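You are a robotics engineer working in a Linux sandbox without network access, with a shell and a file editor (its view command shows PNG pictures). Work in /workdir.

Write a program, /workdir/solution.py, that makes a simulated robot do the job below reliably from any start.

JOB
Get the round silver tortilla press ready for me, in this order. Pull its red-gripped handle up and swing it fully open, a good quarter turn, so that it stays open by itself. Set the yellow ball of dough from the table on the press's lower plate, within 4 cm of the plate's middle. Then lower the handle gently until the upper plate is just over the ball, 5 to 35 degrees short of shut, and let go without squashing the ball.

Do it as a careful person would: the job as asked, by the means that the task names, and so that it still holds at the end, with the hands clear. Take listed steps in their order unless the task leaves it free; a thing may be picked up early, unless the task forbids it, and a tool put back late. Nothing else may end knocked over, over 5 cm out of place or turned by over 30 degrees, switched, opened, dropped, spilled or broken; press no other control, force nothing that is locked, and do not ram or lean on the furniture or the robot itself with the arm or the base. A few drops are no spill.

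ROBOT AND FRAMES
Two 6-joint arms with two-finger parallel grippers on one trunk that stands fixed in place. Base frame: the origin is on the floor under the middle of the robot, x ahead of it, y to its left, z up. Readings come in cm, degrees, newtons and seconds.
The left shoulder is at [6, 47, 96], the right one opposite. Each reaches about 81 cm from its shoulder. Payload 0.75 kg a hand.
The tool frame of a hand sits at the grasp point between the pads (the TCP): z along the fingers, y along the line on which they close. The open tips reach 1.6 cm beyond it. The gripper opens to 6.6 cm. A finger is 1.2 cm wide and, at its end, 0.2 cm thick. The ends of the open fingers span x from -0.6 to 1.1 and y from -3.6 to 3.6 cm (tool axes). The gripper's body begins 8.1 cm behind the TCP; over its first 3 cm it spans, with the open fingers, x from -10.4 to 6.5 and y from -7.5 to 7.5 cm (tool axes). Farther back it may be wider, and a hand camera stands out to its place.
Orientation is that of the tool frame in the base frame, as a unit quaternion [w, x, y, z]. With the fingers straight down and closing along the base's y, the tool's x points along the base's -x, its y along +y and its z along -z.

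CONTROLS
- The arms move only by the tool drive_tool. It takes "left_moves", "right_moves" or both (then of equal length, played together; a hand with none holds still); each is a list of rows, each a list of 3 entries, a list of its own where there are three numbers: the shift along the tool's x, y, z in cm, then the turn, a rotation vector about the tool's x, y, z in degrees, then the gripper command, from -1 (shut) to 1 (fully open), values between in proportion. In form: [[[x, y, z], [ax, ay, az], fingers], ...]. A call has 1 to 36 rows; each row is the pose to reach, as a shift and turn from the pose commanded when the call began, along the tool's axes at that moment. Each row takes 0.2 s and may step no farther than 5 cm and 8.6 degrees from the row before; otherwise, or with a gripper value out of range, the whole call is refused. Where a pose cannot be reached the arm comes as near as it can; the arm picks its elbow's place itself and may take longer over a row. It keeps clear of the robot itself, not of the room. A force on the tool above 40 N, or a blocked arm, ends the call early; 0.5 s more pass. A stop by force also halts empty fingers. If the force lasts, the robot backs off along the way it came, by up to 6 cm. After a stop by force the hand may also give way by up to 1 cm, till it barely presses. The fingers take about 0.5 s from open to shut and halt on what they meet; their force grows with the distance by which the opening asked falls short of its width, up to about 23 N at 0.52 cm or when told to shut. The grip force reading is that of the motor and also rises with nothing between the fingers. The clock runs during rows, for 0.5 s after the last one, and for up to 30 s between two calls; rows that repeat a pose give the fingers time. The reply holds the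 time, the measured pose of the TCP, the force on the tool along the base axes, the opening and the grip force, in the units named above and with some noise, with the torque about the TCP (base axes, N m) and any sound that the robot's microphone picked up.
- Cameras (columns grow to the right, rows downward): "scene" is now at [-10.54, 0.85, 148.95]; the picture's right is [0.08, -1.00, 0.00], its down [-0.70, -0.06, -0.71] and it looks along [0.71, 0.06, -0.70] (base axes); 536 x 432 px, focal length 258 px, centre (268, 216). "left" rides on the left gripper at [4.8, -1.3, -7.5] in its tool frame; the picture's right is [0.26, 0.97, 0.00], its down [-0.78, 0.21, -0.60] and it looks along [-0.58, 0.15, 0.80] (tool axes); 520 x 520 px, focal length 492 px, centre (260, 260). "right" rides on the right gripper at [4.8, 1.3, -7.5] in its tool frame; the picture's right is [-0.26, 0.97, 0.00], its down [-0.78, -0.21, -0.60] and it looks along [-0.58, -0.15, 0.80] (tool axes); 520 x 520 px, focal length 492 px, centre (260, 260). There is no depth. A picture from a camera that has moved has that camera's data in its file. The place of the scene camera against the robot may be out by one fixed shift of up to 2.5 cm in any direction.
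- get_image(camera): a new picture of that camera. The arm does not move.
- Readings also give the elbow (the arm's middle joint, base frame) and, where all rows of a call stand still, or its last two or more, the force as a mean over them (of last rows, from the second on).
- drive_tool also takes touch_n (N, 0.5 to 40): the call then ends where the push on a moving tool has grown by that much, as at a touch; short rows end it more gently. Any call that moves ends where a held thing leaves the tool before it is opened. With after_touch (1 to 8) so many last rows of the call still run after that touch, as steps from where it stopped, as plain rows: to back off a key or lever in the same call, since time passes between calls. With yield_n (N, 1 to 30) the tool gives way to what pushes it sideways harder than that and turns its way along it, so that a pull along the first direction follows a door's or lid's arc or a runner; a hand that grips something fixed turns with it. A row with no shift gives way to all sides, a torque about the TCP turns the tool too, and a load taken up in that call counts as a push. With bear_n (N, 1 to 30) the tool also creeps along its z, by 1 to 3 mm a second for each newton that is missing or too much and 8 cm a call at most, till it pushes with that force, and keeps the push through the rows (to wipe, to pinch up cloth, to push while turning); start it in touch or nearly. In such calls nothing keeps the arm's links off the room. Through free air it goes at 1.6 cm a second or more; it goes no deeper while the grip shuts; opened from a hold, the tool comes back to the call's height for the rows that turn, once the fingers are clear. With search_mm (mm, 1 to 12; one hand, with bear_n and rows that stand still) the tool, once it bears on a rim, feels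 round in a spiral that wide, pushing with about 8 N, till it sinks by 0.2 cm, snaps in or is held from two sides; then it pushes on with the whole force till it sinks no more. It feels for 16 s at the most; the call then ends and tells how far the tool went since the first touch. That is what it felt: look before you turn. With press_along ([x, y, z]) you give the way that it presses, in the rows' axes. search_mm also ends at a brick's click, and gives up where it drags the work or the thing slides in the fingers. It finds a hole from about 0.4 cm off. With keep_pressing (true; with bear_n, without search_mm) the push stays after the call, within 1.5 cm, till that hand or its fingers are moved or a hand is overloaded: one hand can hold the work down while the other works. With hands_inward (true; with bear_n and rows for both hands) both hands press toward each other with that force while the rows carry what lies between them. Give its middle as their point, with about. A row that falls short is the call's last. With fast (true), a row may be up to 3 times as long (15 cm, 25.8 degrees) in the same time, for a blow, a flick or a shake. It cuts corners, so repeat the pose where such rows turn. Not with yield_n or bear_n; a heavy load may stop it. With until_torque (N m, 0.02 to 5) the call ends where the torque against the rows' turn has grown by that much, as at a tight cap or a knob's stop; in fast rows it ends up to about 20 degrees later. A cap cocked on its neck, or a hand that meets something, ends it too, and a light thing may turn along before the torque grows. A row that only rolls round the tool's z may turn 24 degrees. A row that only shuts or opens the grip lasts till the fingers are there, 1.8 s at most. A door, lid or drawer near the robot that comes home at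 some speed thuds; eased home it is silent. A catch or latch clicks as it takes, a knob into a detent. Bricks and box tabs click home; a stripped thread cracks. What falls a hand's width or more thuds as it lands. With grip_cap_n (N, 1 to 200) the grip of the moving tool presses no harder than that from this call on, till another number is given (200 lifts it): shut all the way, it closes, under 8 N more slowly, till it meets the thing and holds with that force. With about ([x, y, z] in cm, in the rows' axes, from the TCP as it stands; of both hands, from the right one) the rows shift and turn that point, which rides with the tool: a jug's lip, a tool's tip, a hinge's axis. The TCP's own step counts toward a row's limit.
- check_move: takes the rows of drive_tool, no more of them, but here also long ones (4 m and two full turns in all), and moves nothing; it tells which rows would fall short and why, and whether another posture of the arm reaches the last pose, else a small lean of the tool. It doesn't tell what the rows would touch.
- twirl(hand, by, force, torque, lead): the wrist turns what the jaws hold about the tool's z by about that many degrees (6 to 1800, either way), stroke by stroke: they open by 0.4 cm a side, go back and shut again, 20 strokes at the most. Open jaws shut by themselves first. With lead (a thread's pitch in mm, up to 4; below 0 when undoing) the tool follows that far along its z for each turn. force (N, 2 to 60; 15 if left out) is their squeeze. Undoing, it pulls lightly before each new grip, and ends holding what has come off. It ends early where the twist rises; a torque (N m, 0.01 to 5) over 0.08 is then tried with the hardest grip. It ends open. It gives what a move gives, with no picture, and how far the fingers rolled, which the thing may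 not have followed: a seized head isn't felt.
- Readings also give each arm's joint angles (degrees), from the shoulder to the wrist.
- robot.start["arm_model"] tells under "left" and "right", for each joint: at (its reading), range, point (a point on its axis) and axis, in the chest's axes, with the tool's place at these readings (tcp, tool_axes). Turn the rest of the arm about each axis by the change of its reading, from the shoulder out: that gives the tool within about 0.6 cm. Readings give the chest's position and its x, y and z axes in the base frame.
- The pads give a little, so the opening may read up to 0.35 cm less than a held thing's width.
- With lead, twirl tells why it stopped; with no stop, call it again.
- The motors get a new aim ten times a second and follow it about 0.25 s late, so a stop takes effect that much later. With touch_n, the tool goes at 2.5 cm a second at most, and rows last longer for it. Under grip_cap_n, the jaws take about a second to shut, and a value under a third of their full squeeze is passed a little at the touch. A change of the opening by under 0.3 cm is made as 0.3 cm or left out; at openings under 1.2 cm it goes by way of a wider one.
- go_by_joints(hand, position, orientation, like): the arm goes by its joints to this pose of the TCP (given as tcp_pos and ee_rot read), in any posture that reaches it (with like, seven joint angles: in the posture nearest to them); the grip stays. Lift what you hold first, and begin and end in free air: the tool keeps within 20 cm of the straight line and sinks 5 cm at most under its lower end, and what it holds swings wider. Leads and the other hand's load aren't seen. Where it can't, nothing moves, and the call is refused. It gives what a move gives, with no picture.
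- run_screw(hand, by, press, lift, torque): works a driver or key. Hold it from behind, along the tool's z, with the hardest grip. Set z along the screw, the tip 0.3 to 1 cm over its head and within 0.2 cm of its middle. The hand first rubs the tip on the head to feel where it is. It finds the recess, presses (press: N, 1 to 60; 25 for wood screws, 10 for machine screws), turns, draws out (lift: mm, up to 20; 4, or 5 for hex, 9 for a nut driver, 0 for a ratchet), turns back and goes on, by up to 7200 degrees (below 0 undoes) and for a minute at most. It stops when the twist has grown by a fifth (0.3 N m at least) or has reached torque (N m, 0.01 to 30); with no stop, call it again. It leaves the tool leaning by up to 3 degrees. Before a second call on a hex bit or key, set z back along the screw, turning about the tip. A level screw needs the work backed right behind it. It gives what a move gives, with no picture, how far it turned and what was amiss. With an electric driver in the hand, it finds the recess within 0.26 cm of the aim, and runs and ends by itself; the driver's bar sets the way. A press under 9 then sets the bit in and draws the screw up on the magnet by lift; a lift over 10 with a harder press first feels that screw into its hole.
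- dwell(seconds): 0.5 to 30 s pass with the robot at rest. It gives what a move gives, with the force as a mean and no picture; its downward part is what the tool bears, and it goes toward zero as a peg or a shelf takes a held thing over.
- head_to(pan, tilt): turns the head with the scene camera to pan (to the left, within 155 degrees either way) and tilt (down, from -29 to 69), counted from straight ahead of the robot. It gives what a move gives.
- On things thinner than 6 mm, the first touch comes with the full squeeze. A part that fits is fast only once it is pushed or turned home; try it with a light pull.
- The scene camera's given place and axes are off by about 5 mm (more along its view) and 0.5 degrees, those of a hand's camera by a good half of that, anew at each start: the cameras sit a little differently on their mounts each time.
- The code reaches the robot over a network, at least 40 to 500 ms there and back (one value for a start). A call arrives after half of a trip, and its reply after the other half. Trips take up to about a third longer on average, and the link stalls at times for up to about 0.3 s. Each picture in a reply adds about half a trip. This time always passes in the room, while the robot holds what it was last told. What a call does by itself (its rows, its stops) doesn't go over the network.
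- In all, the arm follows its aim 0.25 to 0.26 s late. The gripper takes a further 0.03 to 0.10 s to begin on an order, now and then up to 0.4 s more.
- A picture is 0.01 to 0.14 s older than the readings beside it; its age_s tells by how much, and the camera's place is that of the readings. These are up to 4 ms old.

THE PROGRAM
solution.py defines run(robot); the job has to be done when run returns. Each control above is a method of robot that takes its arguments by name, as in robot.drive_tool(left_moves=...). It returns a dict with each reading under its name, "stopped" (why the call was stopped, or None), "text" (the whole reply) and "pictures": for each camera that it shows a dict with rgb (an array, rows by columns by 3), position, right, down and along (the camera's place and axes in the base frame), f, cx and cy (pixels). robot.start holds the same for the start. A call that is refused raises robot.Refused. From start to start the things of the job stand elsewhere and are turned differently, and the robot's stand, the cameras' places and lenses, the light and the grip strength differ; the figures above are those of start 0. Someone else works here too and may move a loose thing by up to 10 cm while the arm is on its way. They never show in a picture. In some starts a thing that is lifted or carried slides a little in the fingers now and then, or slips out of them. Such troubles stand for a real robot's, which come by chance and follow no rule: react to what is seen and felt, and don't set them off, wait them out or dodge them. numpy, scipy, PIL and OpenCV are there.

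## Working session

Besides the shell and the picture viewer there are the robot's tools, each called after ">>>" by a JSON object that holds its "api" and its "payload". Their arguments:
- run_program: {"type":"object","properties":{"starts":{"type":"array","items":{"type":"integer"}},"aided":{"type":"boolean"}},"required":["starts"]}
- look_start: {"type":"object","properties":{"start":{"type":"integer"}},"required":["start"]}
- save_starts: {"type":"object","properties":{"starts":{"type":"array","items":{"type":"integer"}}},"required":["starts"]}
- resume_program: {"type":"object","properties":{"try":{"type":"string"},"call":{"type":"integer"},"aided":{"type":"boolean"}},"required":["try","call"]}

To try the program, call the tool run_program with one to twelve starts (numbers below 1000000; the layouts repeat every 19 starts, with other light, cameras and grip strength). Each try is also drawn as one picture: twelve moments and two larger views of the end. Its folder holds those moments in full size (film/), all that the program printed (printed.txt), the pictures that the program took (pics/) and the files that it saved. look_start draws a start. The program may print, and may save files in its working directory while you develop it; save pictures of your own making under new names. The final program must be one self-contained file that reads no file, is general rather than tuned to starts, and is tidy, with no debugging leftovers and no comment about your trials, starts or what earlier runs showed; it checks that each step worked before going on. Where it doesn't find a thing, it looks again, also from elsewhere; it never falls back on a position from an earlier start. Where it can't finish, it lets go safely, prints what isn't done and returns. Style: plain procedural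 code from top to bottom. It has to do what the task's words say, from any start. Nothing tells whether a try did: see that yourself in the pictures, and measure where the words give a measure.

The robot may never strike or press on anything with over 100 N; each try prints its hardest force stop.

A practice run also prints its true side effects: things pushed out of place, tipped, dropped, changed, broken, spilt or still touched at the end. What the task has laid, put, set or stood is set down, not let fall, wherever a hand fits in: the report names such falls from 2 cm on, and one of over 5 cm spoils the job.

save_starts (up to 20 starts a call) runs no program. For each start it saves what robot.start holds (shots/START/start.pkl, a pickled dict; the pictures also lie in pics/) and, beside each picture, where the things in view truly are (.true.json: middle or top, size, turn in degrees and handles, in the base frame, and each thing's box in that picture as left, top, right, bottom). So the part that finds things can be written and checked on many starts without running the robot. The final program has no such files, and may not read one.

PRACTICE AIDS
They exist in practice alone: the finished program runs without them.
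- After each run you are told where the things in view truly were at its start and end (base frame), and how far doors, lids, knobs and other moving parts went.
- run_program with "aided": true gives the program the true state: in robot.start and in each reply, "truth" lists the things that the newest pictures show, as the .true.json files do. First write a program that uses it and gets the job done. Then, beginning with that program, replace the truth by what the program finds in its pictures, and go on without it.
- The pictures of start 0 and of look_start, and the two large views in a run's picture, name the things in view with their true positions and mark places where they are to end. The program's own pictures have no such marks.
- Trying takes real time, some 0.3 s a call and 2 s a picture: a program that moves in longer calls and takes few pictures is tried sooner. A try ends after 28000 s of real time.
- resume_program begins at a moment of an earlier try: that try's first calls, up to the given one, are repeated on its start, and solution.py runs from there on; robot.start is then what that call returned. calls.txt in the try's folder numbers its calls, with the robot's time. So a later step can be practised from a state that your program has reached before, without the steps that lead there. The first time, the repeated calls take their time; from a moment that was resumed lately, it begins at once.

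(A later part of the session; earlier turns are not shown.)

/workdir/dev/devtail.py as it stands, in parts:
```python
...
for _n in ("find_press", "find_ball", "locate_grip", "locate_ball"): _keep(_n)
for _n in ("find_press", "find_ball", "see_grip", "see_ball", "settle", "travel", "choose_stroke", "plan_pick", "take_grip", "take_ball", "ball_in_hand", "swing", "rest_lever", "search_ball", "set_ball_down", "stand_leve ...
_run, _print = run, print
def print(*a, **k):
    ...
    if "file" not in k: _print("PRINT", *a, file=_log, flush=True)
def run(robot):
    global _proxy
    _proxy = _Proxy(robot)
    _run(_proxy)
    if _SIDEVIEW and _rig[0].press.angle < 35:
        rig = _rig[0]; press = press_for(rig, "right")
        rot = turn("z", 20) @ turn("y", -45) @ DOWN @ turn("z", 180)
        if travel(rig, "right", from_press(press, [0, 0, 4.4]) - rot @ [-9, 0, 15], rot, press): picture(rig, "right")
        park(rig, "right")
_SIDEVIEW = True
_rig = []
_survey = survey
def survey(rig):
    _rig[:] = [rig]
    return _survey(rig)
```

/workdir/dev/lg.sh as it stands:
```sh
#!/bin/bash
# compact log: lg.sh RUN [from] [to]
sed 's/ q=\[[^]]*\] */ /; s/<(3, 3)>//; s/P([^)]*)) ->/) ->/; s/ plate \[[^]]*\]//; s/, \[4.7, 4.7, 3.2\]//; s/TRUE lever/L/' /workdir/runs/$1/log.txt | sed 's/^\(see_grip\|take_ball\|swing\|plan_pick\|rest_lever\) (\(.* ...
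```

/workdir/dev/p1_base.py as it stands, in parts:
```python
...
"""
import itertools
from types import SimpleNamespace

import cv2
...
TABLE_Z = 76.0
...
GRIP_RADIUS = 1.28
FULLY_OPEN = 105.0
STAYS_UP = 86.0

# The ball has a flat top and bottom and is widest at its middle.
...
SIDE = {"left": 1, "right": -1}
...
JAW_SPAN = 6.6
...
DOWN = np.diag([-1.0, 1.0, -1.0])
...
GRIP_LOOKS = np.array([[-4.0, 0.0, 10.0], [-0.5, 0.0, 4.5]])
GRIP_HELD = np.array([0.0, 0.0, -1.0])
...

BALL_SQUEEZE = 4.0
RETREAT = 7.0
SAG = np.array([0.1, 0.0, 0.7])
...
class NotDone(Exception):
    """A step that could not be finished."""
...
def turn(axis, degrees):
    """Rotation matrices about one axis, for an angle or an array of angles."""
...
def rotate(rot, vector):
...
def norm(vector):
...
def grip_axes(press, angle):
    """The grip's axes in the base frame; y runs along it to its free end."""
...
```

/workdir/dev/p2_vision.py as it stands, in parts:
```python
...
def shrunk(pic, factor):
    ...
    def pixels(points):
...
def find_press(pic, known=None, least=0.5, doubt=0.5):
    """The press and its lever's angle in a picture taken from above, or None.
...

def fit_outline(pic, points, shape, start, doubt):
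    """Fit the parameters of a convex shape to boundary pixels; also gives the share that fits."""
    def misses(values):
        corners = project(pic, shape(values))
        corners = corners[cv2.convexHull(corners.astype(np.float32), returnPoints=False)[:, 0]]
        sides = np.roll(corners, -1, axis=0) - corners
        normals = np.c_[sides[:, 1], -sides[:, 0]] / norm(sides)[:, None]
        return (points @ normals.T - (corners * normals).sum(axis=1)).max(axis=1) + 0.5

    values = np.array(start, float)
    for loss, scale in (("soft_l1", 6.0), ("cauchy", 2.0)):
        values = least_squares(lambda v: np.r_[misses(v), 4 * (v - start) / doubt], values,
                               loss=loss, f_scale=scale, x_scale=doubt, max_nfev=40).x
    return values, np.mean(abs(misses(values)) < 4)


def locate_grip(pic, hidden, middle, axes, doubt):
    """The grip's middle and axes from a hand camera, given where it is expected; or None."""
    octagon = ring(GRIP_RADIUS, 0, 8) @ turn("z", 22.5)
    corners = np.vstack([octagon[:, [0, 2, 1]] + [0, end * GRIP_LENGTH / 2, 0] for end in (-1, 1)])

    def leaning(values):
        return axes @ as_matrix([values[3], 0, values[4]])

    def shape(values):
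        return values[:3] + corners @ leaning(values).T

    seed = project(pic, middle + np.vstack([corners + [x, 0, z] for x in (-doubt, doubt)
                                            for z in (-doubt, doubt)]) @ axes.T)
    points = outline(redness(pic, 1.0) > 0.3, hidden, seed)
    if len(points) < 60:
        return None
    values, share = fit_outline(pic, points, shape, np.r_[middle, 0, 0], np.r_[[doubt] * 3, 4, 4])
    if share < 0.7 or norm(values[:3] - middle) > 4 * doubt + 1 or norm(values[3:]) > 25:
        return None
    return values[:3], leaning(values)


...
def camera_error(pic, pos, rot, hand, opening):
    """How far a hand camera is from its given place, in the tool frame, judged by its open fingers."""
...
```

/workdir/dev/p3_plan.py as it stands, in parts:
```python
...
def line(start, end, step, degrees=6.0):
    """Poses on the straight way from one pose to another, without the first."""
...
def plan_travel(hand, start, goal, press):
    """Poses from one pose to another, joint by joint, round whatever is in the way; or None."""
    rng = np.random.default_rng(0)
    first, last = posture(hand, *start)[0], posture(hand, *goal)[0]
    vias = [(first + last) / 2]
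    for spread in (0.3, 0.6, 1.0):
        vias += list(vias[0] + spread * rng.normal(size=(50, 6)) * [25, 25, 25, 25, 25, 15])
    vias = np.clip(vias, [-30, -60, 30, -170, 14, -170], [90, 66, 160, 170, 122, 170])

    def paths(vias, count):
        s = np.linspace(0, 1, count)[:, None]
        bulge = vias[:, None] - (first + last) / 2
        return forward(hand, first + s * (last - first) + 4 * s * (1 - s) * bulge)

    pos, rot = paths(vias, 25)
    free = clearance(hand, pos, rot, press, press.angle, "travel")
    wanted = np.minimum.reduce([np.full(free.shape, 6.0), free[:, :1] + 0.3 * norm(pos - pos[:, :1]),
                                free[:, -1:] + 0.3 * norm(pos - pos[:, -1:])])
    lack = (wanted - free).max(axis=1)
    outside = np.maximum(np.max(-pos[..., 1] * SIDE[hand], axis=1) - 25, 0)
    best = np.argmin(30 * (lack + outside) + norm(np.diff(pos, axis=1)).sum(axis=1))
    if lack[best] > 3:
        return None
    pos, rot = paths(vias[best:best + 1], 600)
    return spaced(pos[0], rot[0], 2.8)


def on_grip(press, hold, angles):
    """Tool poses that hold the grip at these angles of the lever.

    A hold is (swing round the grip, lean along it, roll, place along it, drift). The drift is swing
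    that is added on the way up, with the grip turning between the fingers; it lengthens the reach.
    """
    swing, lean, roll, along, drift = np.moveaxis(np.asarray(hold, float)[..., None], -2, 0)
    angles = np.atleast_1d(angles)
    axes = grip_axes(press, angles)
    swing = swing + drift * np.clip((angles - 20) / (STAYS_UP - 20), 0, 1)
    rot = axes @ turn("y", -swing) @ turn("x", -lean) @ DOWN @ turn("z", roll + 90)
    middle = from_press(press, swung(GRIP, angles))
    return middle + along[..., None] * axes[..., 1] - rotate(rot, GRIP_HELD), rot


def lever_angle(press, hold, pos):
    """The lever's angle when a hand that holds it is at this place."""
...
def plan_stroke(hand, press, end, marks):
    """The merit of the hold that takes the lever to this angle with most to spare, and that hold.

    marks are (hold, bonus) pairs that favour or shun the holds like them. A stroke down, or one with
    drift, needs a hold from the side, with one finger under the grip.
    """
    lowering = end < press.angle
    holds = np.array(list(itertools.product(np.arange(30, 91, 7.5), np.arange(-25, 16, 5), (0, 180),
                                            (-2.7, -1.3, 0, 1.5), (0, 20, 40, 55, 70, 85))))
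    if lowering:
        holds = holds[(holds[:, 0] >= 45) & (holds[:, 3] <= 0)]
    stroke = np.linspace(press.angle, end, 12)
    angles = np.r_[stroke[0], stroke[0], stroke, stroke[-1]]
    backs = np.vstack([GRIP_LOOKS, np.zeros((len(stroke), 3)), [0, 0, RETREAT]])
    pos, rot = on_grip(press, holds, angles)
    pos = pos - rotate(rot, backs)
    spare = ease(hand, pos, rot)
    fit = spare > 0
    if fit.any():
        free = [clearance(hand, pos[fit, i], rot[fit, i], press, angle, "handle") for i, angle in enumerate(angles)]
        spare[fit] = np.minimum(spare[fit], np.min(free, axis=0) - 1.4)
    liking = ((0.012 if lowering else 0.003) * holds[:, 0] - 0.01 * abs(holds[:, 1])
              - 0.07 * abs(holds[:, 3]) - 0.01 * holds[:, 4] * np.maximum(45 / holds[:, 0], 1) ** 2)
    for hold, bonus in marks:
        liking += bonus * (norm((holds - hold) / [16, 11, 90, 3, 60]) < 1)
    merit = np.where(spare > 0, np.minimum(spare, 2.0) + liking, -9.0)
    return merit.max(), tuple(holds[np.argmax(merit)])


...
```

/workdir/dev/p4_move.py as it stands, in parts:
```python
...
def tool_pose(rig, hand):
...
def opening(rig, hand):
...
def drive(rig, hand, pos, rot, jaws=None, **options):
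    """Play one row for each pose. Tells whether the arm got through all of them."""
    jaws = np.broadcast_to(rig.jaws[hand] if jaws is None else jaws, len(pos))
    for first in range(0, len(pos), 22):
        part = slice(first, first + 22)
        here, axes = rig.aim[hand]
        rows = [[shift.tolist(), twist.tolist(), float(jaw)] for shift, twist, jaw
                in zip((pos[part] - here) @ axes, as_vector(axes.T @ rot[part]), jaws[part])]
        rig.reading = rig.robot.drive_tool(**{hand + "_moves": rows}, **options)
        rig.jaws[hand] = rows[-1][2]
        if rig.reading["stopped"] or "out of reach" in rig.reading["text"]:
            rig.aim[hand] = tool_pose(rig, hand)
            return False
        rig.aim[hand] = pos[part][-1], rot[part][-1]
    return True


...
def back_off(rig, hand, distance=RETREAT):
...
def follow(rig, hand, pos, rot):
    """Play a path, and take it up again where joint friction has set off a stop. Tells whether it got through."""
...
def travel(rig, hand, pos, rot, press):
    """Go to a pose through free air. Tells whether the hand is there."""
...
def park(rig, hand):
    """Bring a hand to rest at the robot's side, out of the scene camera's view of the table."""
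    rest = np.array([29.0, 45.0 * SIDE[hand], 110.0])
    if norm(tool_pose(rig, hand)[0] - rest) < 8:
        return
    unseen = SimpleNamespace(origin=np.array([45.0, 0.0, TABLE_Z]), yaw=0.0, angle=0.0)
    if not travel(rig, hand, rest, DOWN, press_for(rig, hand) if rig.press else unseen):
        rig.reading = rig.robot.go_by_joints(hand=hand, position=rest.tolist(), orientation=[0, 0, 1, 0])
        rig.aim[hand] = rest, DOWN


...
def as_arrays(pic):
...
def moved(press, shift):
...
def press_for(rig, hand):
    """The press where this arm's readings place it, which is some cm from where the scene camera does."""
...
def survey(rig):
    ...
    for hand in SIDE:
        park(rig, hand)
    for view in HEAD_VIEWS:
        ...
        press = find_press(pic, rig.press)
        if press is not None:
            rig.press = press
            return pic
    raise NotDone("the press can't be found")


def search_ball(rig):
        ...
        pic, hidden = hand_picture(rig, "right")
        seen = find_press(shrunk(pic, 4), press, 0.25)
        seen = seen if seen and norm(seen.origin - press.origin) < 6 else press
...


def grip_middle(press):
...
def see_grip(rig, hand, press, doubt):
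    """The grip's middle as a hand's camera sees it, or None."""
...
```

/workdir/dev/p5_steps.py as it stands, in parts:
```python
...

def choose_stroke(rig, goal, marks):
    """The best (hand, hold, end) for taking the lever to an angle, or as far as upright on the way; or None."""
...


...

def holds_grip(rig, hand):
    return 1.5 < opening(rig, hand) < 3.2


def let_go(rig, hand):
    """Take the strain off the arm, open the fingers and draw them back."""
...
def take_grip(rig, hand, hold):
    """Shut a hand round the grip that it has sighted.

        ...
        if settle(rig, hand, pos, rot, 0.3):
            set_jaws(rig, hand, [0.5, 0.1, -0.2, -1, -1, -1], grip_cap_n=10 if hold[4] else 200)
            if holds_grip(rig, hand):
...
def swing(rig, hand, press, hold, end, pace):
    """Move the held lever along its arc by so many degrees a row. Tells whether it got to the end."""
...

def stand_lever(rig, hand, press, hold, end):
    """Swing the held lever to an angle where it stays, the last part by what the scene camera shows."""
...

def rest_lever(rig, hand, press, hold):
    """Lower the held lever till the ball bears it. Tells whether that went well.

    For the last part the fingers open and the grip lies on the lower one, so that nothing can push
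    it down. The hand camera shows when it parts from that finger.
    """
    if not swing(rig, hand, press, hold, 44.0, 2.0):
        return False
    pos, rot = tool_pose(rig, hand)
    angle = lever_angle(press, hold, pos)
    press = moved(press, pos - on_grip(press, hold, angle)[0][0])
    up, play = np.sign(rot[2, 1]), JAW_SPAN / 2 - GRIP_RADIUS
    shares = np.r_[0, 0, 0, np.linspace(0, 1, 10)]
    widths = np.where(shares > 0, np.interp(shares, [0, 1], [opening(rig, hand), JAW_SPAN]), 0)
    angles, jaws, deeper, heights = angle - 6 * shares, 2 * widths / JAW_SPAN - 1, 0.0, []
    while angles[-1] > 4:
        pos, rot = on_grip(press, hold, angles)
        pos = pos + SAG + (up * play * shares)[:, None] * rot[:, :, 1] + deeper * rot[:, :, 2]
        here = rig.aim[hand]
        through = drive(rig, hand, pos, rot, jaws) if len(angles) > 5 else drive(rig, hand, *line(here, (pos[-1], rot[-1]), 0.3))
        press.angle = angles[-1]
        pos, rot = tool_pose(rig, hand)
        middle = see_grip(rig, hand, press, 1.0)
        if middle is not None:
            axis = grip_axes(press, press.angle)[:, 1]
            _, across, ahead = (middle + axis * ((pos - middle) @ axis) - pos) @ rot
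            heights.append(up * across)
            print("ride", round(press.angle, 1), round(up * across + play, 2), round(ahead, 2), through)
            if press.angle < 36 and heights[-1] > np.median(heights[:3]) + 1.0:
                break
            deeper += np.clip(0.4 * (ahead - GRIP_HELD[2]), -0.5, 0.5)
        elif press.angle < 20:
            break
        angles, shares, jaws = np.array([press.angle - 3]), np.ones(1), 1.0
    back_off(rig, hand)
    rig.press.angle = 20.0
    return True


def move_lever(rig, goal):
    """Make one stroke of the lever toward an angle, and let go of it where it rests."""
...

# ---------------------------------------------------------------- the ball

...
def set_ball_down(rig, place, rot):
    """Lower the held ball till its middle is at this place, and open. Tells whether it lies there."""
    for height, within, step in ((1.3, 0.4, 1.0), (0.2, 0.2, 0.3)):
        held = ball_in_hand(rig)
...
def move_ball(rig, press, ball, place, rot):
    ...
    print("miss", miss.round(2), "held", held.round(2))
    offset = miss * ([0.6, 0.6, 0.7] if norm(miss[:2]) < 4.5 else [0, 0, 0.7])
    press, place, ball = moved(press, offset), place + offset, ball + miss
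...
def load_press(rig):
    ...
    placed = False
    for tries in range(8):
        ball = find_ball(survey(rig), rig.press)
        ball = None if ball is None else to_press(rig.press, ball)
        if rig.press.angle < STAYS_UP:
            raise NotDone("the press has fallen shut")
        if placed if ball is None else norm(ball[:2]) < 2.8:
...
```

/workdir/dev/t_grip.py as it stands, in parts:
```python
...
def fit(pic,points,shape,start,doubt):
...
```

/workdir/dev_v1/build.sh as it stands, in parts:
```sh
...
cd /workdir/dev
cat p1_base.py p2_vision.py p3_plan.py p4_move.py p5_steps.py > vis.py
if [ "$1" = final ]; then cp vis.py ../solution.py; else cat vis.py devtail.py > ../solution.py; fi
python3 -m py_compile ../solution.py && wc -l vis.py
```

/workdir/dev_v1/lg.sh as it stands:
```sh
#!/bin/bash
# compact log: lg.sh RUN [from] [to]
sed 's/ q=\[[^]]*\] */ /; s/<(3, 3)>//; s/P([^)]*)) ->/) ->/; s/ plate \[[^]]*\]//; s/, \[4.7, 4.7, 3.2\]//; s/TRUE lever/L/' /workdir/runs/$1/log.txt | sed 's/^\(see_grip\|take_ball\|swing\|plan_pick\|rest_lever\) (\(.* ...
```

```bash
cd /workdir && for s in 3 8; do echo == $s; dev/lg.sh 012_start$s 1 400 200 | sed 's/| L ([^)]*)//' | sed -n '/^find_ball/,/^choose_stroke ( 17/p' | grep -v "^settle\|^travel\| t=.* n=" ; done; grep -h -B2 "PRINT ride" runs/01[12]_*/log.txt | grep -o "TRUE lever ([0-9.]*\|PRINT ride.*" | paste - - | awk '{print $3,$6,$7,$8}' | tr -d '(' | awk '{printf "%s/%s/%s  ", $1,$2,$3; if (NR%9==0) print ""}'
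```

```text
== 3
find_ball () -> None
   #45 pic right  ball ([41.1, -18.2, 77.6], 0)
find_press (P([34.54, 0.12, 74.3] yaw -1.5 ang 102.9 []) 0.25) -> P([33.37, -0.75, 76.0] yaw -5.5 ang 106.5 0.41)
find_ball (P([33.37, -0.75, 76.0] yaw -5.5 ang 106.5 0.41) <(520, 520)>) -> [39.19, -18.8, 77.6]
search_ball () -> [7.54, -17.4, 1.6]
plan_pick ( [41.63, -17.46, 75.9] [34.54, 0.12, 78.7]) -> (0.07 )
PRINT merit 0.1
plan_pick ( [41.63, -17.46, 75.9] [36.74, -31.24, 75.9]) -> (4.84 )
   #48 pic right  ball ([41.1, -18.2, 77.6], 0)
see_ball ( [41.63, -17.46, 75.9] 5.00) -> [41.28, -18.19, 77.85]
   #51 pic right  ball ([41.1, -18.2, 77.6], 0)
see_ball ( [41.28, -18.19, 77.85] 2.00) -> [41.47, -18.47, 77.74]
   #55 pic right  ball ([41.1, -18.2, 77.6], 0)
see_ball ( [41.47, -18.47, 77.74] 1.00) -> [41.54, -18.58, 77.68]
   #60 pic right  ball ([41.1, -18.2, 77.6], 0)
see_ball ( [41.52, -18.55, 77.57] 1.00) -> [41.55, -18.61, 77.64]
ball_in_hand () -> [0.29, 0.03, 0.71]
take_ball (  [41.63, -17.46, 75.9] ) -> [0.29, 0.03, 0.71]
PRINT miss [-0.08 -1.15  1.74] held [0.29 0.03 0.71]
   #62 pic right  ball ([36.4, -31.9, 80.2], 5)
see_ball ( [36.76, -31.98, 80.09] 1.00) -> [36.74, -32.12, 80.24]
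ball_in_hand () -> [0.26, -0.02, 0.59]
   #65 pic right  ball ([36.2, -31.6, 78.2], 5)
see_ball ( [36.54, -31.84, 78.12] 1.00) -> [36.56, -31.89, 78.25]
ball_in_hand () -> [0.34, 0.02, 0.66]
   #70 pic right  ball ([36.3, -31.6, 77.6], 0)
see_ball ( [36.69, -31.93, 77.12] 2.00) -> [36.81, -31.78, 77.84]
set_ball_down ( [36.69, -31.93, 77.12] ) -> True
   #72 pic scene  ball ([36.3, -31.6, 77.6], 0)
find_press () -> P([33.71, -0.12, 76.0] yaw -1.3 ang 103.4 0.95)
find_ball () -> [36.86, -32.04, 77.6]
plan_pick ( [37.77, -31.59, 75.9] [34.62, 0.34, 78.7]) -> (3.71 )
PRINT merit 3.7
   #74 pic right  ball ([36.3, -31.6, 77.6], 0)
see_ball ( [37.77, -31.59, 75.9] 5.00) -> [35.65, -32.0, 77.07]
   #76 pic right  ball ([34.9, -39.7, 77.6], 0)
see_ball ( [35.65, -32.0, 77.07] 2.00) -> None
take_ball (  [37.77, -31.59, 75.9] ) -> None
   #79 pic scene  ball ([34.9, -39.7, 77.6], 0)
find_press () -> P([33.73, -0.19, 76.0] yaw -1.4 ang 103.3 0.95)
find_ball () -> [35.46, -40.37, 77.6]
   #81 pic right  ball ([34.9, -39.7, 77.6], 0)
find_press (P([34.64, 0.27, 74.3] yaw -1.4 ang 103.3 []) 0.25) -> P([32.87, -0.0, 76.0] yaw -2.8 ang 106.6 0.53)
find_ball (P([32.87, -0.0, 76.0] yaw -2.8 ang 106.6 0.53) <(520, 520)>) -> [32.79, -38.93, 77.6]
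search_ball () -> [1.83, -38.88, 1.6]
plan_pick ( [35.54, -38.64, 75.9] [34.64, 0.27, 78.7]) -> (3.16 )
PRINT merit 3.2
   #84 pic right  ball ([34.9, -39.7, 77.6], 0)
see_ball ( [35.54, -38.64, 75.9] 5.00) -> [34.16, -40.12, 77.06]
   #87 pic right  ball ([34.9, -39.7, 77.6], 0)
see_ball ( [34.16, -40.12, 77.06] 2.00) -> [34.5, -40.08, 77.29]
   #90 pic right  ball ([34.9, -39.7, 77.6], 0)
see_ball ( [34.5, -40.08, 77.29] 1.00) -> [34.58, -40.05, 77.36]
   #93 pic right  ball ([35.2, -39.4, 77.6], 0)
see_ball ( [34.81, -39.79, 77.33] 1.00) -> [34.87, -39.86, 77.35]
ball_in_hand () -> [0.21, -0.01, 0.81]
take_ball (  [35.54, -38.64, 75.9] ) -> [0.21, -0.01, 0.81]
PRINT miss [-0.67 -1.21  1.44] held [ 0.21 -0.01  0.81]
   #96 pic right  ball ([34.3, -0.5, 82.3], 2)
see_ball ( [34.26, -0.81, 81.8] 1.00) -> [34.32, -0.83, 81.88]
ball_in_hand () -> [0.21, 0.03, 0.75]
   #98 pic right  ball ([34.3, -0.2, 81.5], 2)
see_ball ( [34.3, -0.54, 81.03] 1.00) -> [34.39, -0.64, 81.04]
ball_in_hand () -> [0.17, -0.01, 0.84]
   #103 pic right  ball ([34.3, 0.0, 80.4], 0)
see_ball ( [34.24, -0.46, 79.72] 2.00) -> [34.17, -0.1, 80.0]
set_ball_down ( [34.24, -0.46, 79.72] ) -> True
   #106 pic scene  ball ([34.3, 0.0, 80.4], 0)
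find_press () -> P([33.56, 0.04, 76.0] yaw -0.7 ang 103.8 0.95)
find_ball () -> [34.88, -0.36, 80.4]
choose_stroke ( 17.00 ()) -> (right (52.50 0.00 0.00 0.00 20.00) 17.00)
== 8
find_ball () -> [49.27, -11.38, 77.6]
plan_pick ( [47.77, -10.05, 77.78] [42.97, 8.03, 80.58]) -> (-9.00 )
PRINT merit -9.0
plan_pick ( [47.77, -10.05, 77.78] [46.57, -23.21, 77.78]) -> (4.69 )
   #48 pic right  ball ([48.3, -12.0, 77.6], 0)
see_ball ( [47.77, -10.05, 77.78] 5.00) -> [48.37, -12.84, 76.66]
   #51 pic right  ball ([48.3, -12.0, 77.6], 0)
see_ball ( [48.37, -12.84, 76.66] 2.00) -> [47.81, -12.33, 76.75]
   #54 pic right  ball ([48.3, -12.0, 77.6], 0)
see_ball ( [47.81, -12.33, 76.75] 1.00) -> [47.75, -12.12, 76.79]
   #58 pic right  ball ([48.4, -11.9, 77.6], 0)
see_ball ( [47.82, -11.99, 76.78] 1.00) -> [47.85, -12.01, 76.76]
ball_in_hand () -> [0.27, 0.01, 0.8]
take_ball (  [47.77, -10.05, 77.78] ) -> [0.27, 0.01, 0.8]
PRINT miss [ 0.07 -1.95 -1.02] held [0.27 0.01 0.8 ]
   #60 pic right  ball ([47.0, -24.4, 79.1], 1)
see_ball ( [46.35, -24.42, 78.49] 1.00) -> [46.36, -24.41, 78.44]
ball_in_hand () -> [0.28, 0.02, 0.84]
   #61 pic right  ball ([46.9, -24.4, 79.2], 1)
see_ball ( [46.35, -24.42, 78.49] 1.00) -> [46.35, -24.42, 78.44]
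ball_in_hand () -> [0.28, 0.0, 0.84]
   #67 pic right  ball ([47.2, -24.5, 77.6], 0)
see_ball ( [46.61, -24.38, 77.06] 2.00) -> [46.55, -24.78, 76.91]
set_ball_down ( [46.61, -24.38, 77.06] ) -> True
   #69 pic scene  ball ([47.2, -24.5, 77.6], 0)
find_press () -> P([44.51, 6.71, 76.0] yaw 0.9 ang 105.2 0.96)
find_ball () -> [48.77, -23.29, 77.6]
plan_pick ( [47.28, -21.96, 77.78] [43.02, 8.04, 80.58]) -> (4.08 )
PRINT merit 4.1
   #71 pic right  ball ([47.2, -24.5, 77.6], 0)
see_ball ( [47.28, -21.96, 77.78] 5.00) -> [47.81, -22.75, 78.4]
   #74 pic right  ball ([47.2, -24.5, 77.6], 0)
see_ball ( [47.81, -22.75, 78.4] 2.00) -> [47.7, -23.21, 78.03]
   #76 pic right  ball ([47.2, -24.5, 77.6], 0)
see_ball ( [47.7, -23.21, 78.03] 1.00) -> [47.65, -23.35, 77.91]
   #79 pic right  ball ([47.3, -24.3, 77.6], 0)
see_ball ( [47.82, -23.23, 77.88] 1.00) -> [47.67, -23.23, 77.86]
ball_in_hand () -> [0.42, 0.0, 0.71]
take_ball (  [47.28, -21.96, 77.78] ) -> [0.42, 0.0, 0.71]
PRINT miss [ 0.38 -1.27  0.08] held [0.42 0.   0.71]
   #82 pic right  ball ([43.0, 6.3, 82.2], 1)
see_ball ( [43.28, 6.87, 82.46] 1.00) -> [43.12, 6.81, 82.51]
ball_in_hand () -> [0.38, -0.03, 0.64]
   #84 pic right  ball ([43.1, 6.7, 81.6], 0)
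see_ball ( [43.4, 7.32, 81.85] 1.00) -> [43.21, 7.27, 81.9]
ball_in_hand () -> [0.4, -0.01, 0.63]
   #89 pic right  ball ([43.2, 6.8, 80.4], 0)
see_ball ( [43.25, 7.28, 80.63] 2.00) -> [43.44, 7.46, 80.84]
set_ball_down ( [43.25, 7.28, 80.63] ) -> True
   #92 pic scene  ball ([43.2, 6.8, 80.4], 0)
find_press () -> P([44.55, 6.53, 76.0] yaw 0.6 ang 104.7 0.96)
find_ball () -> [44.62, 8.26, 80.4]
choose_stroke ( 17.00 ()) -> (left (82.50 5.00 0.00 0.00 55.00) 17.00)
35.3/38.0/-0.53  32.3/35.0/-0.54  29.6/32.0/-0.4  26.3/29.0/-0.33  23.1/26.0/-0.33  20.2/23.0/-0.49  16.7/20.0/-0.54  15.2/17.0/-0.25  15.2/14.0/0.91  
15.2/11.0/2.22  36.5/37.8/-0.55  33.6/34.8/-0.58  30.7/31.8/-0.72  27.7/28.8/-0.89  24.3/25.8/-0.65  22.0/22.8/-0.93  18.3/19.8/-0.56  16.0/16.8/-0.9  
15.5/13.8/0.04  15.5/10.8/1.15  41.9/41.8/0.23  39.1/38.8/0.26  36.0/35.8/0.24  33.0/32.8/0.16  37.0/38.0/-0.28  34.1/35.0/-0.6  30.8/32.0/-0.71  
27.7/29.0/-0.83  24.7/26.0/-0.96  21.5/23.0/-1.01  18.5/20.0/-1.09  16.7/17.0/-1.01  16.7/14.0/0.24  37.4/38.2/-0.39  35.8/35.2/-0.38  33.4/32.2/-0.34  
30.5/29.2/-0.39  27.6/26.2/-0.33  24.6/23.2/-0.42  22.0/20.2/-0.31  18.9/17.2/-0.3  16.0/14.2/-0.3  14.2/11.2/-0.0  14.2/8.2/1.27  39.4/39.5/-0.17  
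37.1/36.5/-0.21  33.8/33.5/-0.22  30.9/30.5/-0.16  27.7/27.5/-0.21  24.4/24.5/-0.23  21.5/21.5/-0.25  18.4/18.5/-0.23  15.9/15.5/-0.21  15.5/12.5/0.68  
15.5/9.5/1.82  
```

```bash
cd /workdir/dev && cp -r ../dev ../dev_v2 && python3 - <<'E'
import re
def sub(fn,a,b):
    s=open(fn).read(); assert s.count(a)==1,(fn,a,s.count(a)); open(fn,'w').write(s.replace(a,b))
sub('p1_base.py','''STAYS_UP = 86.0
''','''UPRIGHT = 83.0  # from about 10 degrees below this, the lever falls shut by its weight
ON_BALL = 17.0
''')
sub('p1_base.py','''BALL_SQUEEZE = 4.0
''','''GRIP_SQUEEZE = 10.0
BALL_SQUEEZE = 4.0
''')
sub('p3_plan.py',"(STAYS_UP - 20)","(UPRIGHT - 20)")
sub('p3_plan.py','''A stroke down, or one with
    drift, needs a hold from the side, with one finger under the grip.''','''All holds are from the side,
    with one finger under the grip.''')
# vision: yaw is kept, the grip's fit is more patient
sub('p2_vision.py','''        return None
    return SimpleNamespace(origin=np.array([x, y, TABLE_Z])''','''        return None
    if known is not None and abs(yaw - known.yaw) < 3:
        yaw = known.yaw
    return SimpleNamespace(origin=np.array([x, y, TABLE_Z])''')
sub('p2_vision.py','''def fit_outline(pic, points, shape, start, doubt):
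    """Fit the parameters of a convex shape to boundary pixels; also gives the share that fits."""
''','''def fit_outline(pic, points, shape, start, doubt):
    """Fit a convex shape, whose first parameters are its place, to boundary pixels.

    Gives the parameters and the share of the pixels that fit.
    """
''')
sub('p2_vision.py','''    values = np.array(start, float)
    for loss, scale in (("soft_l1", 6.0), ("cauchy", 2.0)):''','''    values, blur = start, max(4.0, 0.13 * pic["f"] / norm(start[:3] - pic["position"]))
    for loss, scale in (("soft_l1", 1.5 * blur), ("cauchy", 0.5 * blur)):''')
sub('p2_vision.py',"np.mean(abs(misses(values)) < 4)","np.mean(abs(misses(values)) < blur)")
sub('p2_vision.py','''    values, share = fit_outline(pic, points, shape, np.r_[middle, 0, 0], np.r_[[doubt] * 3, 4, 4])
    if share < 0.7 or norm(values[:3] - middle) > 4 * doubt + 1 or norm(values[3:]) > 25:
        return None
    return values[:3], leaning(values)
''','''    for slid in (0, -2.5, 2.5):
        start = np.r_[middle + slid * axes[:, 1], 0, 0]
        values, share = fit_outline(pic, points, shape, start, np.r_[[doubt] * 3, 4, 4])
        if share > 0.7 and norm(values[:3] - middle) < 4 * doubt + 1 and norm(values[3:]) < 25:
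            return values[:3], leaning(values)
    return None
''')
sub('p4_move.py','''        rig.reading = rig.robot.drive_tool(**{hand + "_moves": rows}, **options)
''','''        try:
            rig.reading = rig.robot.drive_tool(**{hand + "_moves": rows}, **options)
        except rig.robot.Refused:
            return False
''')
sub('p4_move.py','''    if not travel(rig, hand, rest, DOWN, press_for(rig, hand) if rig.press else unseen):
        rig.reading = rig.robot.go_by_joints(hand=hand, position=rest.tolist(), orientation=[0, 0, 1, 0])
        rig.aim[hand] = rest, DOWN
''','''    for _ in range(2):
        if travel(rig, hand, rest, DOWN, press_for(rig, hand) if rig.press else unseen):
            return
        back_off(rig, hand)
    raise NotDone(f"the {hand} arm can't get clear")
''')
sub('p4_move.py','''        if press is not None:
            rig.press = press
            return pic
''','''        if press is not None:
            if rig.press is None or norm(press.origin - rig.press.origin) > 2.5:
                rig.shift, rig.sighted = {hand: np.zeros(3) for hand in SIDE}, set()
            rig.press = press
            return pic
''')
sub('p4_move.py',"find_press(shrunk(pic, 4), press, 0.25)","find_press(shrunk(pic, 4), press, 0.25, 4.0)")
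s=open('p5_steps.py').read()
i=s.index('def choose_stroke'); j=s.index('def holds_grip')
s=s[:i]+'''def choose_hold(rig, end, marks):
    """The best (hand, hold) for taking the lever to an angle, or None.

    A shut lever is rather lifted by the left arm: the right one would have to begin at full stretch,
    where the friction of its joints reads as a large force.
    """
    plans = []
    for hand in SIDE:
        known = [(hold, bonus) for arm, hold, bonus in marks if arm == hand]
        merit, hold = plan_stroke(hand, press_for(rig, hand), end, known)
        if hold is not None:
            plans.append((merit + (hand == "left" and rig.press.angle < 45), hand, hold))
    return max(plans)[1:] if plans else None


def sight_grip(rig, end):
    """Bring a hand before the grip and find the grip with its camera, till plan and view agree.

    Gives the (hand, hold) that is set for a stroke to this angle, or None if the hand doesn't see the grip.
    """
    marks = list(rig.failed)
    for tries in range(5):
        choice = choose_hold(rig, end, marks)
        hand, hold = choice or choose_hold(rig, rig.press.angle, marks) or (None, None)
        if hand is None:
            break
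        park(rig, "left" if hand == "right" else "right")
        press = press_for(rig, hand)
        (pos,), (rot,) = on_grip(press, hold, press.angle)
        there = travel(rig, hand, pos - rot @ GRIP_LOOKS[0], rot, press)
        middle = see_grip(rig, hand, press, 3.0) if there else None
        if middle is None:
            rig.failed.append((hand, hold, -1.5))
            return None
        rig.sighted.add(hand)
        for arm in {hand} | (set(SIDE) - rig.sighted):
            rig.shift[arm] = middle - grip_middle(rig.press)
        if choice and (norm(middle - grip_middle(press)) < 1.2 or tries > 2):
            return choice
        marks = rig.failed + [(hand, hold, 0.5)]
    raise NotDone("neither hand can move the handle that far")


'''+s[j:]
i=s.index('def stand_lever'); j=s.index('# ---------------------------------------------------------------- the ball')
s=s[:i]+'''def rest_lever(rig, hand, press, hold):
    """Lower the held lever till the ball bears it, and draw the hand back. Tells whether that went well.

    For the last part the fingers open and the grip lies on the lower one, so that nothing can push
    it down. The hand camera shows when it parts from that finger.
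    """
    if not swing(rig, hand, press, hold, 44.0, 2.0):
        return False
    pos, rot = tool_pose(rig, hand)
    angle = lever_angle(press, hold, pos)
    press = moved(press, pos - on_grip(press, hold, angle)[0][0])
    up = np.sign(rot[2, 1])
    offset = np.array([0, up * (JAW_SPAN / 2 - GRIP_RADIUS), 0])
    shares = np.r_[0, 0, 0, np.linspace(0, 1, 10)]
    widths = np.where(shares > 0, np.interp(shares, [0, 1], [opening(rig, hand), JAW_SPAN]), 0)
    pos, rot = on_grip(press, hold, angle - 6 * shares)
    drive(rig, hand, pos + SAG + rotate(rot, np.outer(shares, offset)), rot, 2 * widths / JAW_SPAN - 1)
    rig.jaws[hand], heights = 1.0, []
    for press.angle in np.arange(angle - 6, 4, -3):
        (pos,), (rot,) = on_grip(press, hold, press.angle)
        if press.angle < angle - 7:
            follow(rig, hand, *line(rig.aim[hand], (pos + SAG + rot @ offset, rot), 0.3))
        middle = see_grip(rig, hand, press, 1.0)
        if middle is None:
            if press.angle < ON_BALL - 2:
                break
            continue
        pos, rot = tool_pose(rig, hand)
        axis = grip_axes(press, press.angle)[:, 1]
        _, across, ahead = (middle + axis * ((pos - middle) @ axis) - pos) @ rot
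        heights.append(up * across)
        print("ride", round(press.angle, 1), round(up * across + abs(offset[1]), 2), round(ahead, 2), round((pos - middle) @ axis, 2))
        if heights[-1] > min(heights[-4:]) + (0.7 if press.angle < ON_BALL + 8 else 1.8):
            break
        offset[2] += np.clip(0.4 * (ahead - GRIP_HELD[2]), -0.5, 0.5)
    back_off(rig, hand)
    rig.press.angle = ON_BALL
    return True


def move_lever(rig, end):
    """Make one stroke of the lever to an angle. Where that fails, let go of it where it rests."""
    choice = sight_grip(rig, end)
    press = choice and take_grip(rig, *choice)
    if not press:
        return
    (hand, hold), start = choice, press.angle
    if end == ON_BALL and rest_lever(rig, hand, press, hold):
        return
    if end == ON_BALL or not swing(rig, hand, press, hold, end, 2.0):
        rig.failed.append((hand, hold, -1.5))
        if holds_grip(rig, hand) and press.angle < UPRIGHT - 5:
            swing(rig, hand, press, hold, min(start + 1, UPRIGHT), 2.0)
    rig.press.angle = press.angle
    let_go(rig, hand)


def open_press(rig):
    """Stand the lever up, then take it anew and swing it to its stop: no one hold reaches all the way."""
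    for tries in range(10):
        survey(rig)
        if rig.press.angle > FULLY_OPEN - (3 if tries < 4 else 6):
            return
        move_lever(rig, UPRIGHT if rig.press.angle < UPRIGHT - 15 else FULLY_OPEN)
    raise NotDone("the press doesn't stay fully open")


def lower_lever(rig):
    rig.failed = []
    for _ in range(8):
        move_lever(rig, UPRIGHT if rig.press.angle > UPRIGHT + 12 else ON_BALL)
        survey(rig)
        if rig.press.angle < 5:
            raise NotDone("the press has shut too far")
        if rig.press.angle < 35:
            return
    raise NotDone("the handle isn't low enough")


'''+s[j:]
s=s.replace("grip_cap_n=10 if hold[4] else 200","grip_cap_n=GRIP_SQUEEZE")
s=s.replace("(0.2, 0.2, 0.3))","(0.5, 0.2, 0.3))").replace("[0.6, 0.6, 0.7] if norm(miss[:2]) < 4.5 else [0, 0, 0.7]","[0.6, 0.6, 0.85] if norm(miss[:2]) < 4.5 else [0, 0, 0.85]")
s=s.replace('''    for tries in range(8):
        ball = find_ball''','''    for tries in range(12):
        ball = find_ball''').replace("rig.press.angle < STAYS_UP:\n            raise","rig.press.angle < UPRIGHT:\n            raise")
i=s.index('def run(robot)')
s=s[:i]+'''def run(robot):
    rig = SimpleNamespace(robot=robot, reading=robot.start, view=None, press=None, shift={}, sighted=set(),
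                          failed=[], aim={}, jaws={}, camera_error={})
    for hand in SIDE:
        rig.aim[hand], rig.jaws[hand] = tool_pose(rig, hand), 1.0
        rig.camera_error[hand] = camera_error(as_arrays(robot.start["pictures"][hand]), *tool_pose(rig, hand),
                                              hand, opening(rig, hand))
    steps = [("open the press", open_press), ("set the ball on the plate", load_press),
             ("lower the handle", lower_lever)]
    for number, (_, step) in enumerate(steps):
        try:
            step(rig)
        except (NotDone, robot.Refused) as problem:
            print(f"Not done: {', '.join(name for name, _ in steps[number:])}. Reason: {problem}.")
            for hand in SIDE:
                with suppress(NotDone):
                    park(rig, hand)
            return
    print(f"Done: the ball is on the plate and the handle rests {rig.press.angle:.0f} degrees short of shut.")
'''
open('p5_steps.py','w').write(s)
sub('p1_base.py','import itertools\n','import itertools\nfrom contextlib import suppress\n')
sub('p3_plan.py','''    return merit.max(), tuple(holds[np.argmax(merit)])''','''    return merit.max(), tuple(holds[np.argmax(merit)]) if np.any(spare > 0) else None''')
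sub('p3_plan.py','''with most to spare, and that hold.''','''with most to spare, and that hold or None.''')
sub('p3_plan.py',"np.minimum(spare, 2.0) + liking, -9.0)\n    return merit.max(), tuple","np.minimum(spare, 2.0) + liking, -np.inf)\n    return merit.max(), tuple")
s=open('devtail.py').read()
s=s.replace('"choose_stroke"','"choose_hold"').replace(' "stand_lever",','')
s=s.replace('turn("z", 20) @ turn("y", -45) @ DOWN @ turn("z", 180)','turn("z", 50) @ turn("y", -50) @ DOWN @ turn("z", 0)').replace("_SIDEVIEW = True","_SIDEVIEW = False")
open('devtail.py','w').write(s)
E
grep -n STAYS_UP p*.py; ./build.sh; python3 t_grip.py
```

```text
1172 vis.py
['012_start3', 'locate_grip_138.pkl'] (268, array([ 0.2, -2.4,  5.6,  4.8, -5.9]), np.float64(0.96))
```

```bash
cd /workdir && grep -l go_by_joints runs/*/log.txt; true
```

```text
(no output)
```

>>> {"api": "run_program", "payload": {"starts": [9,19,4,12,14,2], "aided": true}}

```text
start 9: the program ran to its end; ended at 256 s after 134 calls; force stops 0; side effects: none; picture: runs/013_start9/film.png
truly, at the start (base frame, cm): tortilla press lever middle [48.0, -3.4, 80.6], turned to -0.0 degrees (shut 0.0, open 105.0); masa ball middle [43.6, -39.2, 77.6], turned -28.0 degrees; tortilla press plate top [48.0, -5.0, 78.8], turned 180.0 degrees
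truly, at the end (base frame, cm): tortilla press lever middle [48.0, -4.0, 83.8], turned to 16.0 degrees (shut 0.0, open 105.0)
truly, parts that move: tortilla press lever turns from 0 (shut) to 105 (open) degrees: -0 at the start, -0 to 105 on the way, 16 at the end
Done: the ball is on the plate and the handle rests 16 degrees short of shut.

start 19: the program ran to its end; ended at 170 s after 76 calls; force stops 0; side effects: masa ball on the floor; masa ball was dropped, not set down; picture: runs/013_start19/film.png
truly, at the start (base frame, cm): tortilla press lever middle [43.0, 1.6, 80.6], turned to -0.0 degrees (shut 0.0, open 105.0); masa ball middle [50.5, -34.7, 77.6], turned 137.0 degrees; tortilla press plate top [43.0, 0.0, 78.8], turned -180.0 degrees; tortilla press middle [43.0, -0.2, 79.5], turned -180.0 degrees
truly, at the end (base frame, cm): tortilla press lever middle [43.0, -13.9, 91.4], turned to 105.0 degrees (shut 0.0, open 105.0); tortilla press plate top [43.0, 0.0, 78.8], turned -180.0 degrees
truly, parts that move: tortilla press lever turns from 0 (shut) to 105 (open) degrees: -0 at the start, -0 to 105 on the way, 105 at the end
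Not done: set the ball on the plate, lower the handle. Reason: the ball can't be found.

start 4: the program ran to its end; ended at 234 s after 119 calls; force stops 0; side effects: none; picture: runs/013_start4/film.png
truly, at the start (base frame, cm): tortilla press lever middle [38.0, -3.4, 80.6], turned to -0.0 degrees (shut 0.0, open 105.0); masa ball middle [41.5, -38.4, 77.6], turned -75.0 degrees; tortilla press plate top [38.0, -5.0, 78.8], turned 180.0 degrees; tortilla press middle [38.0, -5.2, 79.5], turned 180.0 degrees
truly, at the end (base frame, cm): tortilla press lever middle [38.0, -4.0, 83.9], turned to 16.1 degrees (shut 0.0, open 105.0); spoon middle [58.0, -54.0, 76.4], turned -180.0 degrees
truly, parts that move: tortilla press lever turns from 0 (shut) to 105 (open) degrees: -0 at the start, -0 to 105 on the way, 16.1 at the end
Done: the ball is on the plate and the handle rests 18 degrees short of shut.

start 12: the program ran to its end; ended at 219 s after 107 calls; force stops 0; side effects: none; picture: runs/013_start12/film.png
truly, at the start (base frame, cm): tortilla press lever middle [33.0, 1.6, 80.6], turned to -0.0 degrees (shut 0.0, open 105.0); masa ball middle [37.4, -28.6, 77.6], turned 148.0 degrees; tortilla press plate top [33.0, 0.0, 78.8], turned 180.0 degrees; tortilla press middle [33.0, -0.2, 79.5], turned 180.0 degrees; dried corn canister middle [52.0, -63.5, 81.5], turned -90.0 degrees; spoon middle [53.0, -49.0, 76.4], turned -180.0 degrees; orange half middle [54.0, 18.5, 78.9], turned 90.0 degrees
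truly, at the end (base frame, cm): tortilla press lever middle [33.0, 1.0, 83.9], turned to 16.3 degrees (shut 0.0, open 105.0); spoon middle [53.0, -49.0, 76.4], turned -180.0 degrees; plantain chunk middle [55.7, 46.6, 78.7], turned 90.0 degrees; dried corn canister middle [52.0, -63.5, 81.5], turned -90.0 degrees; plantain chunk middle [58.0, 50.7, 78.7], turned 90.0 degrees; orange half middle [54.0, 27.5, 78.9], turned 90.0 degrees; side plate middle [58.0, 48.0, 76.6], turned 90.0 degrees; plantain chunk middle [60.4, 46.7, 78.7], turned 90.0 degrees; side plate middle [57.0, -34.0, 76.6], turned 90.0 degrees
truly, parts that move: tortilla press lever turns from 0 (shut) to 105 (open) degrees: -0 at the start, -0 to 105 on the way, 16.3 at the end
Done: the ball is on the plate and the handle rests 17 degrees short of shut.

start 14: the program ran to its end; ended at 278 s after 141 calls; force stops 0; side effects: none; picture: runs/013_start14/film.png
truly, at the start (base frame, cm): tortilla press lever middle [38.0, 1.6, 80.6], turned to -0.0 degrees (shut 0.0, open 105.0); masa ball middle [43.8, -17.8, 77.6], turned -102.0 degrees; tortilla press plate top [38.0, 0.0, 78.8], turned 180.0 degrees; tortilla press middle [38.0, -0.2, 79.5], turned 180.0 degrees
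truly, at the end (base frame, cm): tortilla press lever middle [38.0, 1.0, 83.9], turned to 16.0 degrees (shut 0.0, open 105.0); masa ball middle [38.2, 0.5, 80.3], turned -102.0 degrees; tortilla press plate top [38.0, 0.0, 78.8], turned -180.0 degrees; spoon middle [58.0, -49.0, 76.4], turned -180.0 degrees; plantain chunk middle [60.7, 46.6, 78.7], turned 90.0 degrees; dried corn canister middle [57.0, -63.5, 81.5], turned -90.0 degrees
truly, parts that move: tortilla press lever turns from 0 (shut) to 105 (open) degrees: -0 at the start, -0 to 105 on the way, 16 at the end
Done: the ball is on the plate and the handle rests 14 degrees short of shut.

start 2: the program ran to its end; ended at 266 s after 134 calls; force stops 0; side effects: none; picture: runs/013_start2/film.png
truly, at the start (base frame, cm): tortilla press lever middle [38.0, 1.6, 80.6], turned to -0.0 degrees (shut 0.0, open 105.0); masa ball middle [34.2, -21.2, 77.6], turned -32.0 degrees; tortilla press plate top [38.0, 0.0, 78.8], turned 180.0 degrees; tortilla press middle [38.0, -0.2, 79.5], turned 180.0 degrees
truly, at the end (base frame, cm): tortilla press lever middle [38.0, 0.9, 84.0], turned to 16.7 degrees (shut 0.0, open 105.0); spoon middle [58.0, -49.0, 76.4], turned -180.0 degrees; dried corn canister middle [57.0, -63.5, 81.5], turned -90.0 degrees
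truly, parts that move: tortilla press lever turns from 0 (shut) to 105 (open) degrees: -0 at the start, -0 to 105 on the way, 16.7 at the end
Done: the ball is on the plate and the handle rests 16 degrees short of shut.
```

```bash
cd /workdir && dev/lg.sh 013_start19 1 400 260 | sed 's/| L ([^)]*)//' | sed -n '/^find_ball/,$p' | grep -v "^settle\|^travel" | head -80
```

```text
find_ball () -> None
   #38 t=93.4 right n=13 p=[33.12, -19.1, 107.32] F=[-10.6, -10.4, -6.3] w=6.59 g=0.1 
   #39 pic right  ball ([50.5, -34.7, 77.6], 0)
find_press (P([45.64, 0.78, 76.54] yaw 0.1 ang 106.5 []) 0.25 4.00) -> P([41.32, 0.4, 76.0] yaw 0.1 ang 105.2 0.46)
find_ball (P([41.32, 0.4, 76.0] yaw 0.1 ang 105.2 0.46) <(520, 520)>) -> None
   #40 t=96.6 right n=8 p=[34.04, -30.51, 106.7] F=[12.4, 8.0, 3.2] w=6.59 g=0.1 
   #41 pic right  ball ([50.5, -34.7, 77.6], 0)
find_press (P([45.64, 0.78, 76.54] yaw 0.1 ang 106.5 []) 0.25 4.00) -> None
find_ball (P([45.64, 0.78, 76.54] yaw 0.1 ang 106.5 []) <(520, 520)>) -> [48.87, -34.52, 78.14]
search_ball () -> [3.16, -35.31, 1.6]
plan_pick ( [48.87, -34.52, 78.14] [45.64, 0.78, 80.94]) -> (4.24 )
PRINT merit 4.2
   #42 t=101.9 right n=17 p=[38.32, -31.75, 86.22] F=[-9.0, -6.4, 2.8] w=6.59 g=0.1 
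   #43 pic right  ball ([50.5, -34.7, 77.6], 0)
see_ball ( [48.87, -34.52, 78.14] 5.00) -> [51.39, -36.35, 77.84]
   #44 t=105.2 right n=11 p=[47.5, -35.02, 81.88] F=[-10.7, -3.1, 4.7] w=6.59 g=0.0 
   #45 t=106.1 right n=1 p=[47.89, -35.25, 81.97] F=[-4.2, -0.1, 5.8] w=6.59 g=0.1 
   #46 t=107.1 right n=1 p=[47.79, -35.31, 81.86] F=[2.6, 3.8, 3.2] w=6.59 g=0.0 
   #47 pic right  ball ([50.5, -34.7, 77.6], 0)
see_ball ( [51.39, -36.35, 77.84] 2.00) -> [51.41, -36.28, 77.64]
   #48 t=109.0 right n=4 p=[50.01, -36.22, 79.47] F=[-10.4, -2.9, 6.4] w=6.59 g=0.1 
   #49 t=109.9 right n=1 p=[50.26, -36.06, 79.63] F=[-8.7, -3.0, 3.5] w=6.59 g=0.0 
   #50 pic right  ball ([50.5, -34.7, 77.6], 0)
see_ball ( [51.41, -36.28, 77.64] 1.00) -> [51.44, -36.15, 77.54]
   #51 t=111.7 right n=2 p=[51.31, -36.02, 78.73] F=[-9.0, -1.5, 6.2] w=6.59 g=0.1 
   #52 t=112.6 right n=1 p=[51.34, -36.09, 78.33] F=[-10.3, -5.9, 5.9] w=6.59 g=0.1 
   #53 t=116.7 right n=10 p=[51.41, -36.1, 78.31] F=[-5.4, -2.6, 5.7] w=4.49 g=2.7 
   #54 pic right  ball ([50.6, -34.8, 77.6], 0)
see_ball ( [51.61, -36.15, 77.48] 1.00) -> [51.58, -36.18, 77.7]
ball_in_hand () -> [0.18, -0.03, 0.61]
take_ball (  [48.87, -34.52, 78.14] ) -> [0.18, -0.03, 0.61]
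PRINT miss [ 2.72 -1.66 -0.43] held [ 0.18 -0.03  0.61]
   #55 t=122.2 right n=22 p=[34.33, -19.38, 83.2] F=[-5.8, -11.3, 2.3] w=4.49 g=3.5 
   #56 t=125.5 right n=18 p=[35.89, -3.0, 84.29] F=[1.4, 6.4, -0.5] w=2.73 g=0.1 stopped in row 10 (right hand): the held thing left the tool; the commanded pose is now the measured one ['heard: thud', 'stopped in row 10 (right hand): the held thing left the t
ball_in_hand () -> None
ball_in_hand () -> None
   #57 t=127.1 right n=4 p=[33.82, -3.01, 86.03] F=[2.4, 1.4, -8.6] w=0.0 g=25.6 
   #58 t=130.0 right n=5 p=[33.74, -3.01, 86.13] F=[-2.9, -7.5, -1.3] w=6.59 g=0.0 
   #59 t=132.5 right n=8 p=[30.19, -2.02, 91.79] F=[0.8, 1.0, -9.1] w=6.59 g=0.1 
   #60 pic right  ball ([32.6, 23.5, 2.1], 109)
see_ball ( [36.07, -3.07, 77.77] 2.00) -> None
set_ball_down ( [36.07, -3.07, 77.77] ) -> False
   #61 t=137.8 right n=20 p=[29.0, -45.15, 110.3] F=[-2.6, 0.9, -8.2] w=6.59 g=0.1 
   #62 pic scene  ball None
find_press () -> P([43.89, 1.94, 76.0] yaw 0.1 ang 106.6 0.74)
find_ball () -> None
   #63 t=142.3 right n=13 p=[32.95, -19.27, 107.53] F=[-9.8, -10.1, -6.7] w=6.59 g=0.1 
   #64 pic right  ball None
find_press (P([45.54, 0.81, 76.54] yaw 0.1 ang 106.6 []) 0.25 4.00) -> P([41.2, 0.44, 76.0] yaw 0.1 ang 105.3 0.47)
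find_ball (P([41.2, 0.44, 76.0] yaw 0.1 ang 105.3 0.47) <(520, 520)>) -> None
   #65 t=145.7 right n=8 p=[34.07, -30.53, 107.0] F=[11.8, 7.2, 3.8] w=6.59 g=0.1 
   #66 pic right  ball None
find_press (P([45.54, 0.81, 76.54] yaw 0.1 ang 106.6 []) 0.25 4.00) -> None
find_ball (P([45.54, 0.81, 76.54] yaw 0.1 ang 106.6 []) <(520, 520)>) -> None
   #67 t=150.2 right n=14 p=[28.54, -3.6, 105.15] F=[-7.9, -19.3, -9.8] w=6.59 g=0.0 
   #68 pic right  ball None
find_press (P([45.54, 0.81, 76.54] yaw 0.1 ang 106.6 []) 0.25 4.00) -> P([43.42, 0.63, 76.0] yaw 0.1 ang 67.4 0.38)
find_ball (P([43.42, 0.63, 76.0] yaw 0.1 ang 67.4 0.38) <(520, 520)>) -> None
   #69 t=153.3 right n=8 p=[23.8, -16.39, 106.99] F=[7.2, 14.7, 3.6] w=6.59 g=0.0 
   #70 pic right  ball None
find_press (P([45.54, 0.81, 76.54] yaw 0.1 ang 106.6 []) 0.25 4.00) -> P([45.32, -0.88, 76.0] yaw 4.0 ang 77.9 0.3)
find_ball (P([45.32, -0.88, 76.0] yaw 4.0 ang 77.9 0.3) <(520, 520)>) -> None
   #71 t=157.0 right n=11 p=[39.23, -31.75, 104.94] F=[-7.6, -1.9, 0.5] w=6.59 g=0.0 
   #72 pic right  ball None
find_press (P([45.54, 0.81, 76.54] yaw 0.1 ang 106.6 []) 0.25 4.00) -> None
find_ball (P([45.54, 0.81, 76.54] yaw 0.1 ang 106.6 []) <(520, 520)>) -> None
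   #73 t=162.4 right n=19 p=[25.75, 3.67, 101.6] F=[-5.6, -19.4, -5.4] w=6.59 g=0.1 
   #74 pic right  ball None
find_press (P([45.54, 0.81, 76.54] yaw 0.1 ang 106.6 []) 0.25 4.00) -> P([44.05, 1.56, 76.0] yaw 3.8 ang 31.4 0.3)
find_ball (P([44.05, 1.56, 76.0] yaw 3.8 ang 31.4 0.3) <(520, 520)>) -> None
PRINT Not done: set the ball on the plate, lower the handle. Reason: the ball can't be found.
   #75 t=168.4 right n=22 p=[29.76, -41.38, 111.51] F=[11.4, 4.2, 6.4] w=6.59 g=0.0 
   #76 t=169.6 right n=2 p=[29.26, -45.14, 110.58] F=[9.1, 1.5, 4.7] w=6.59 g=0.0 
```

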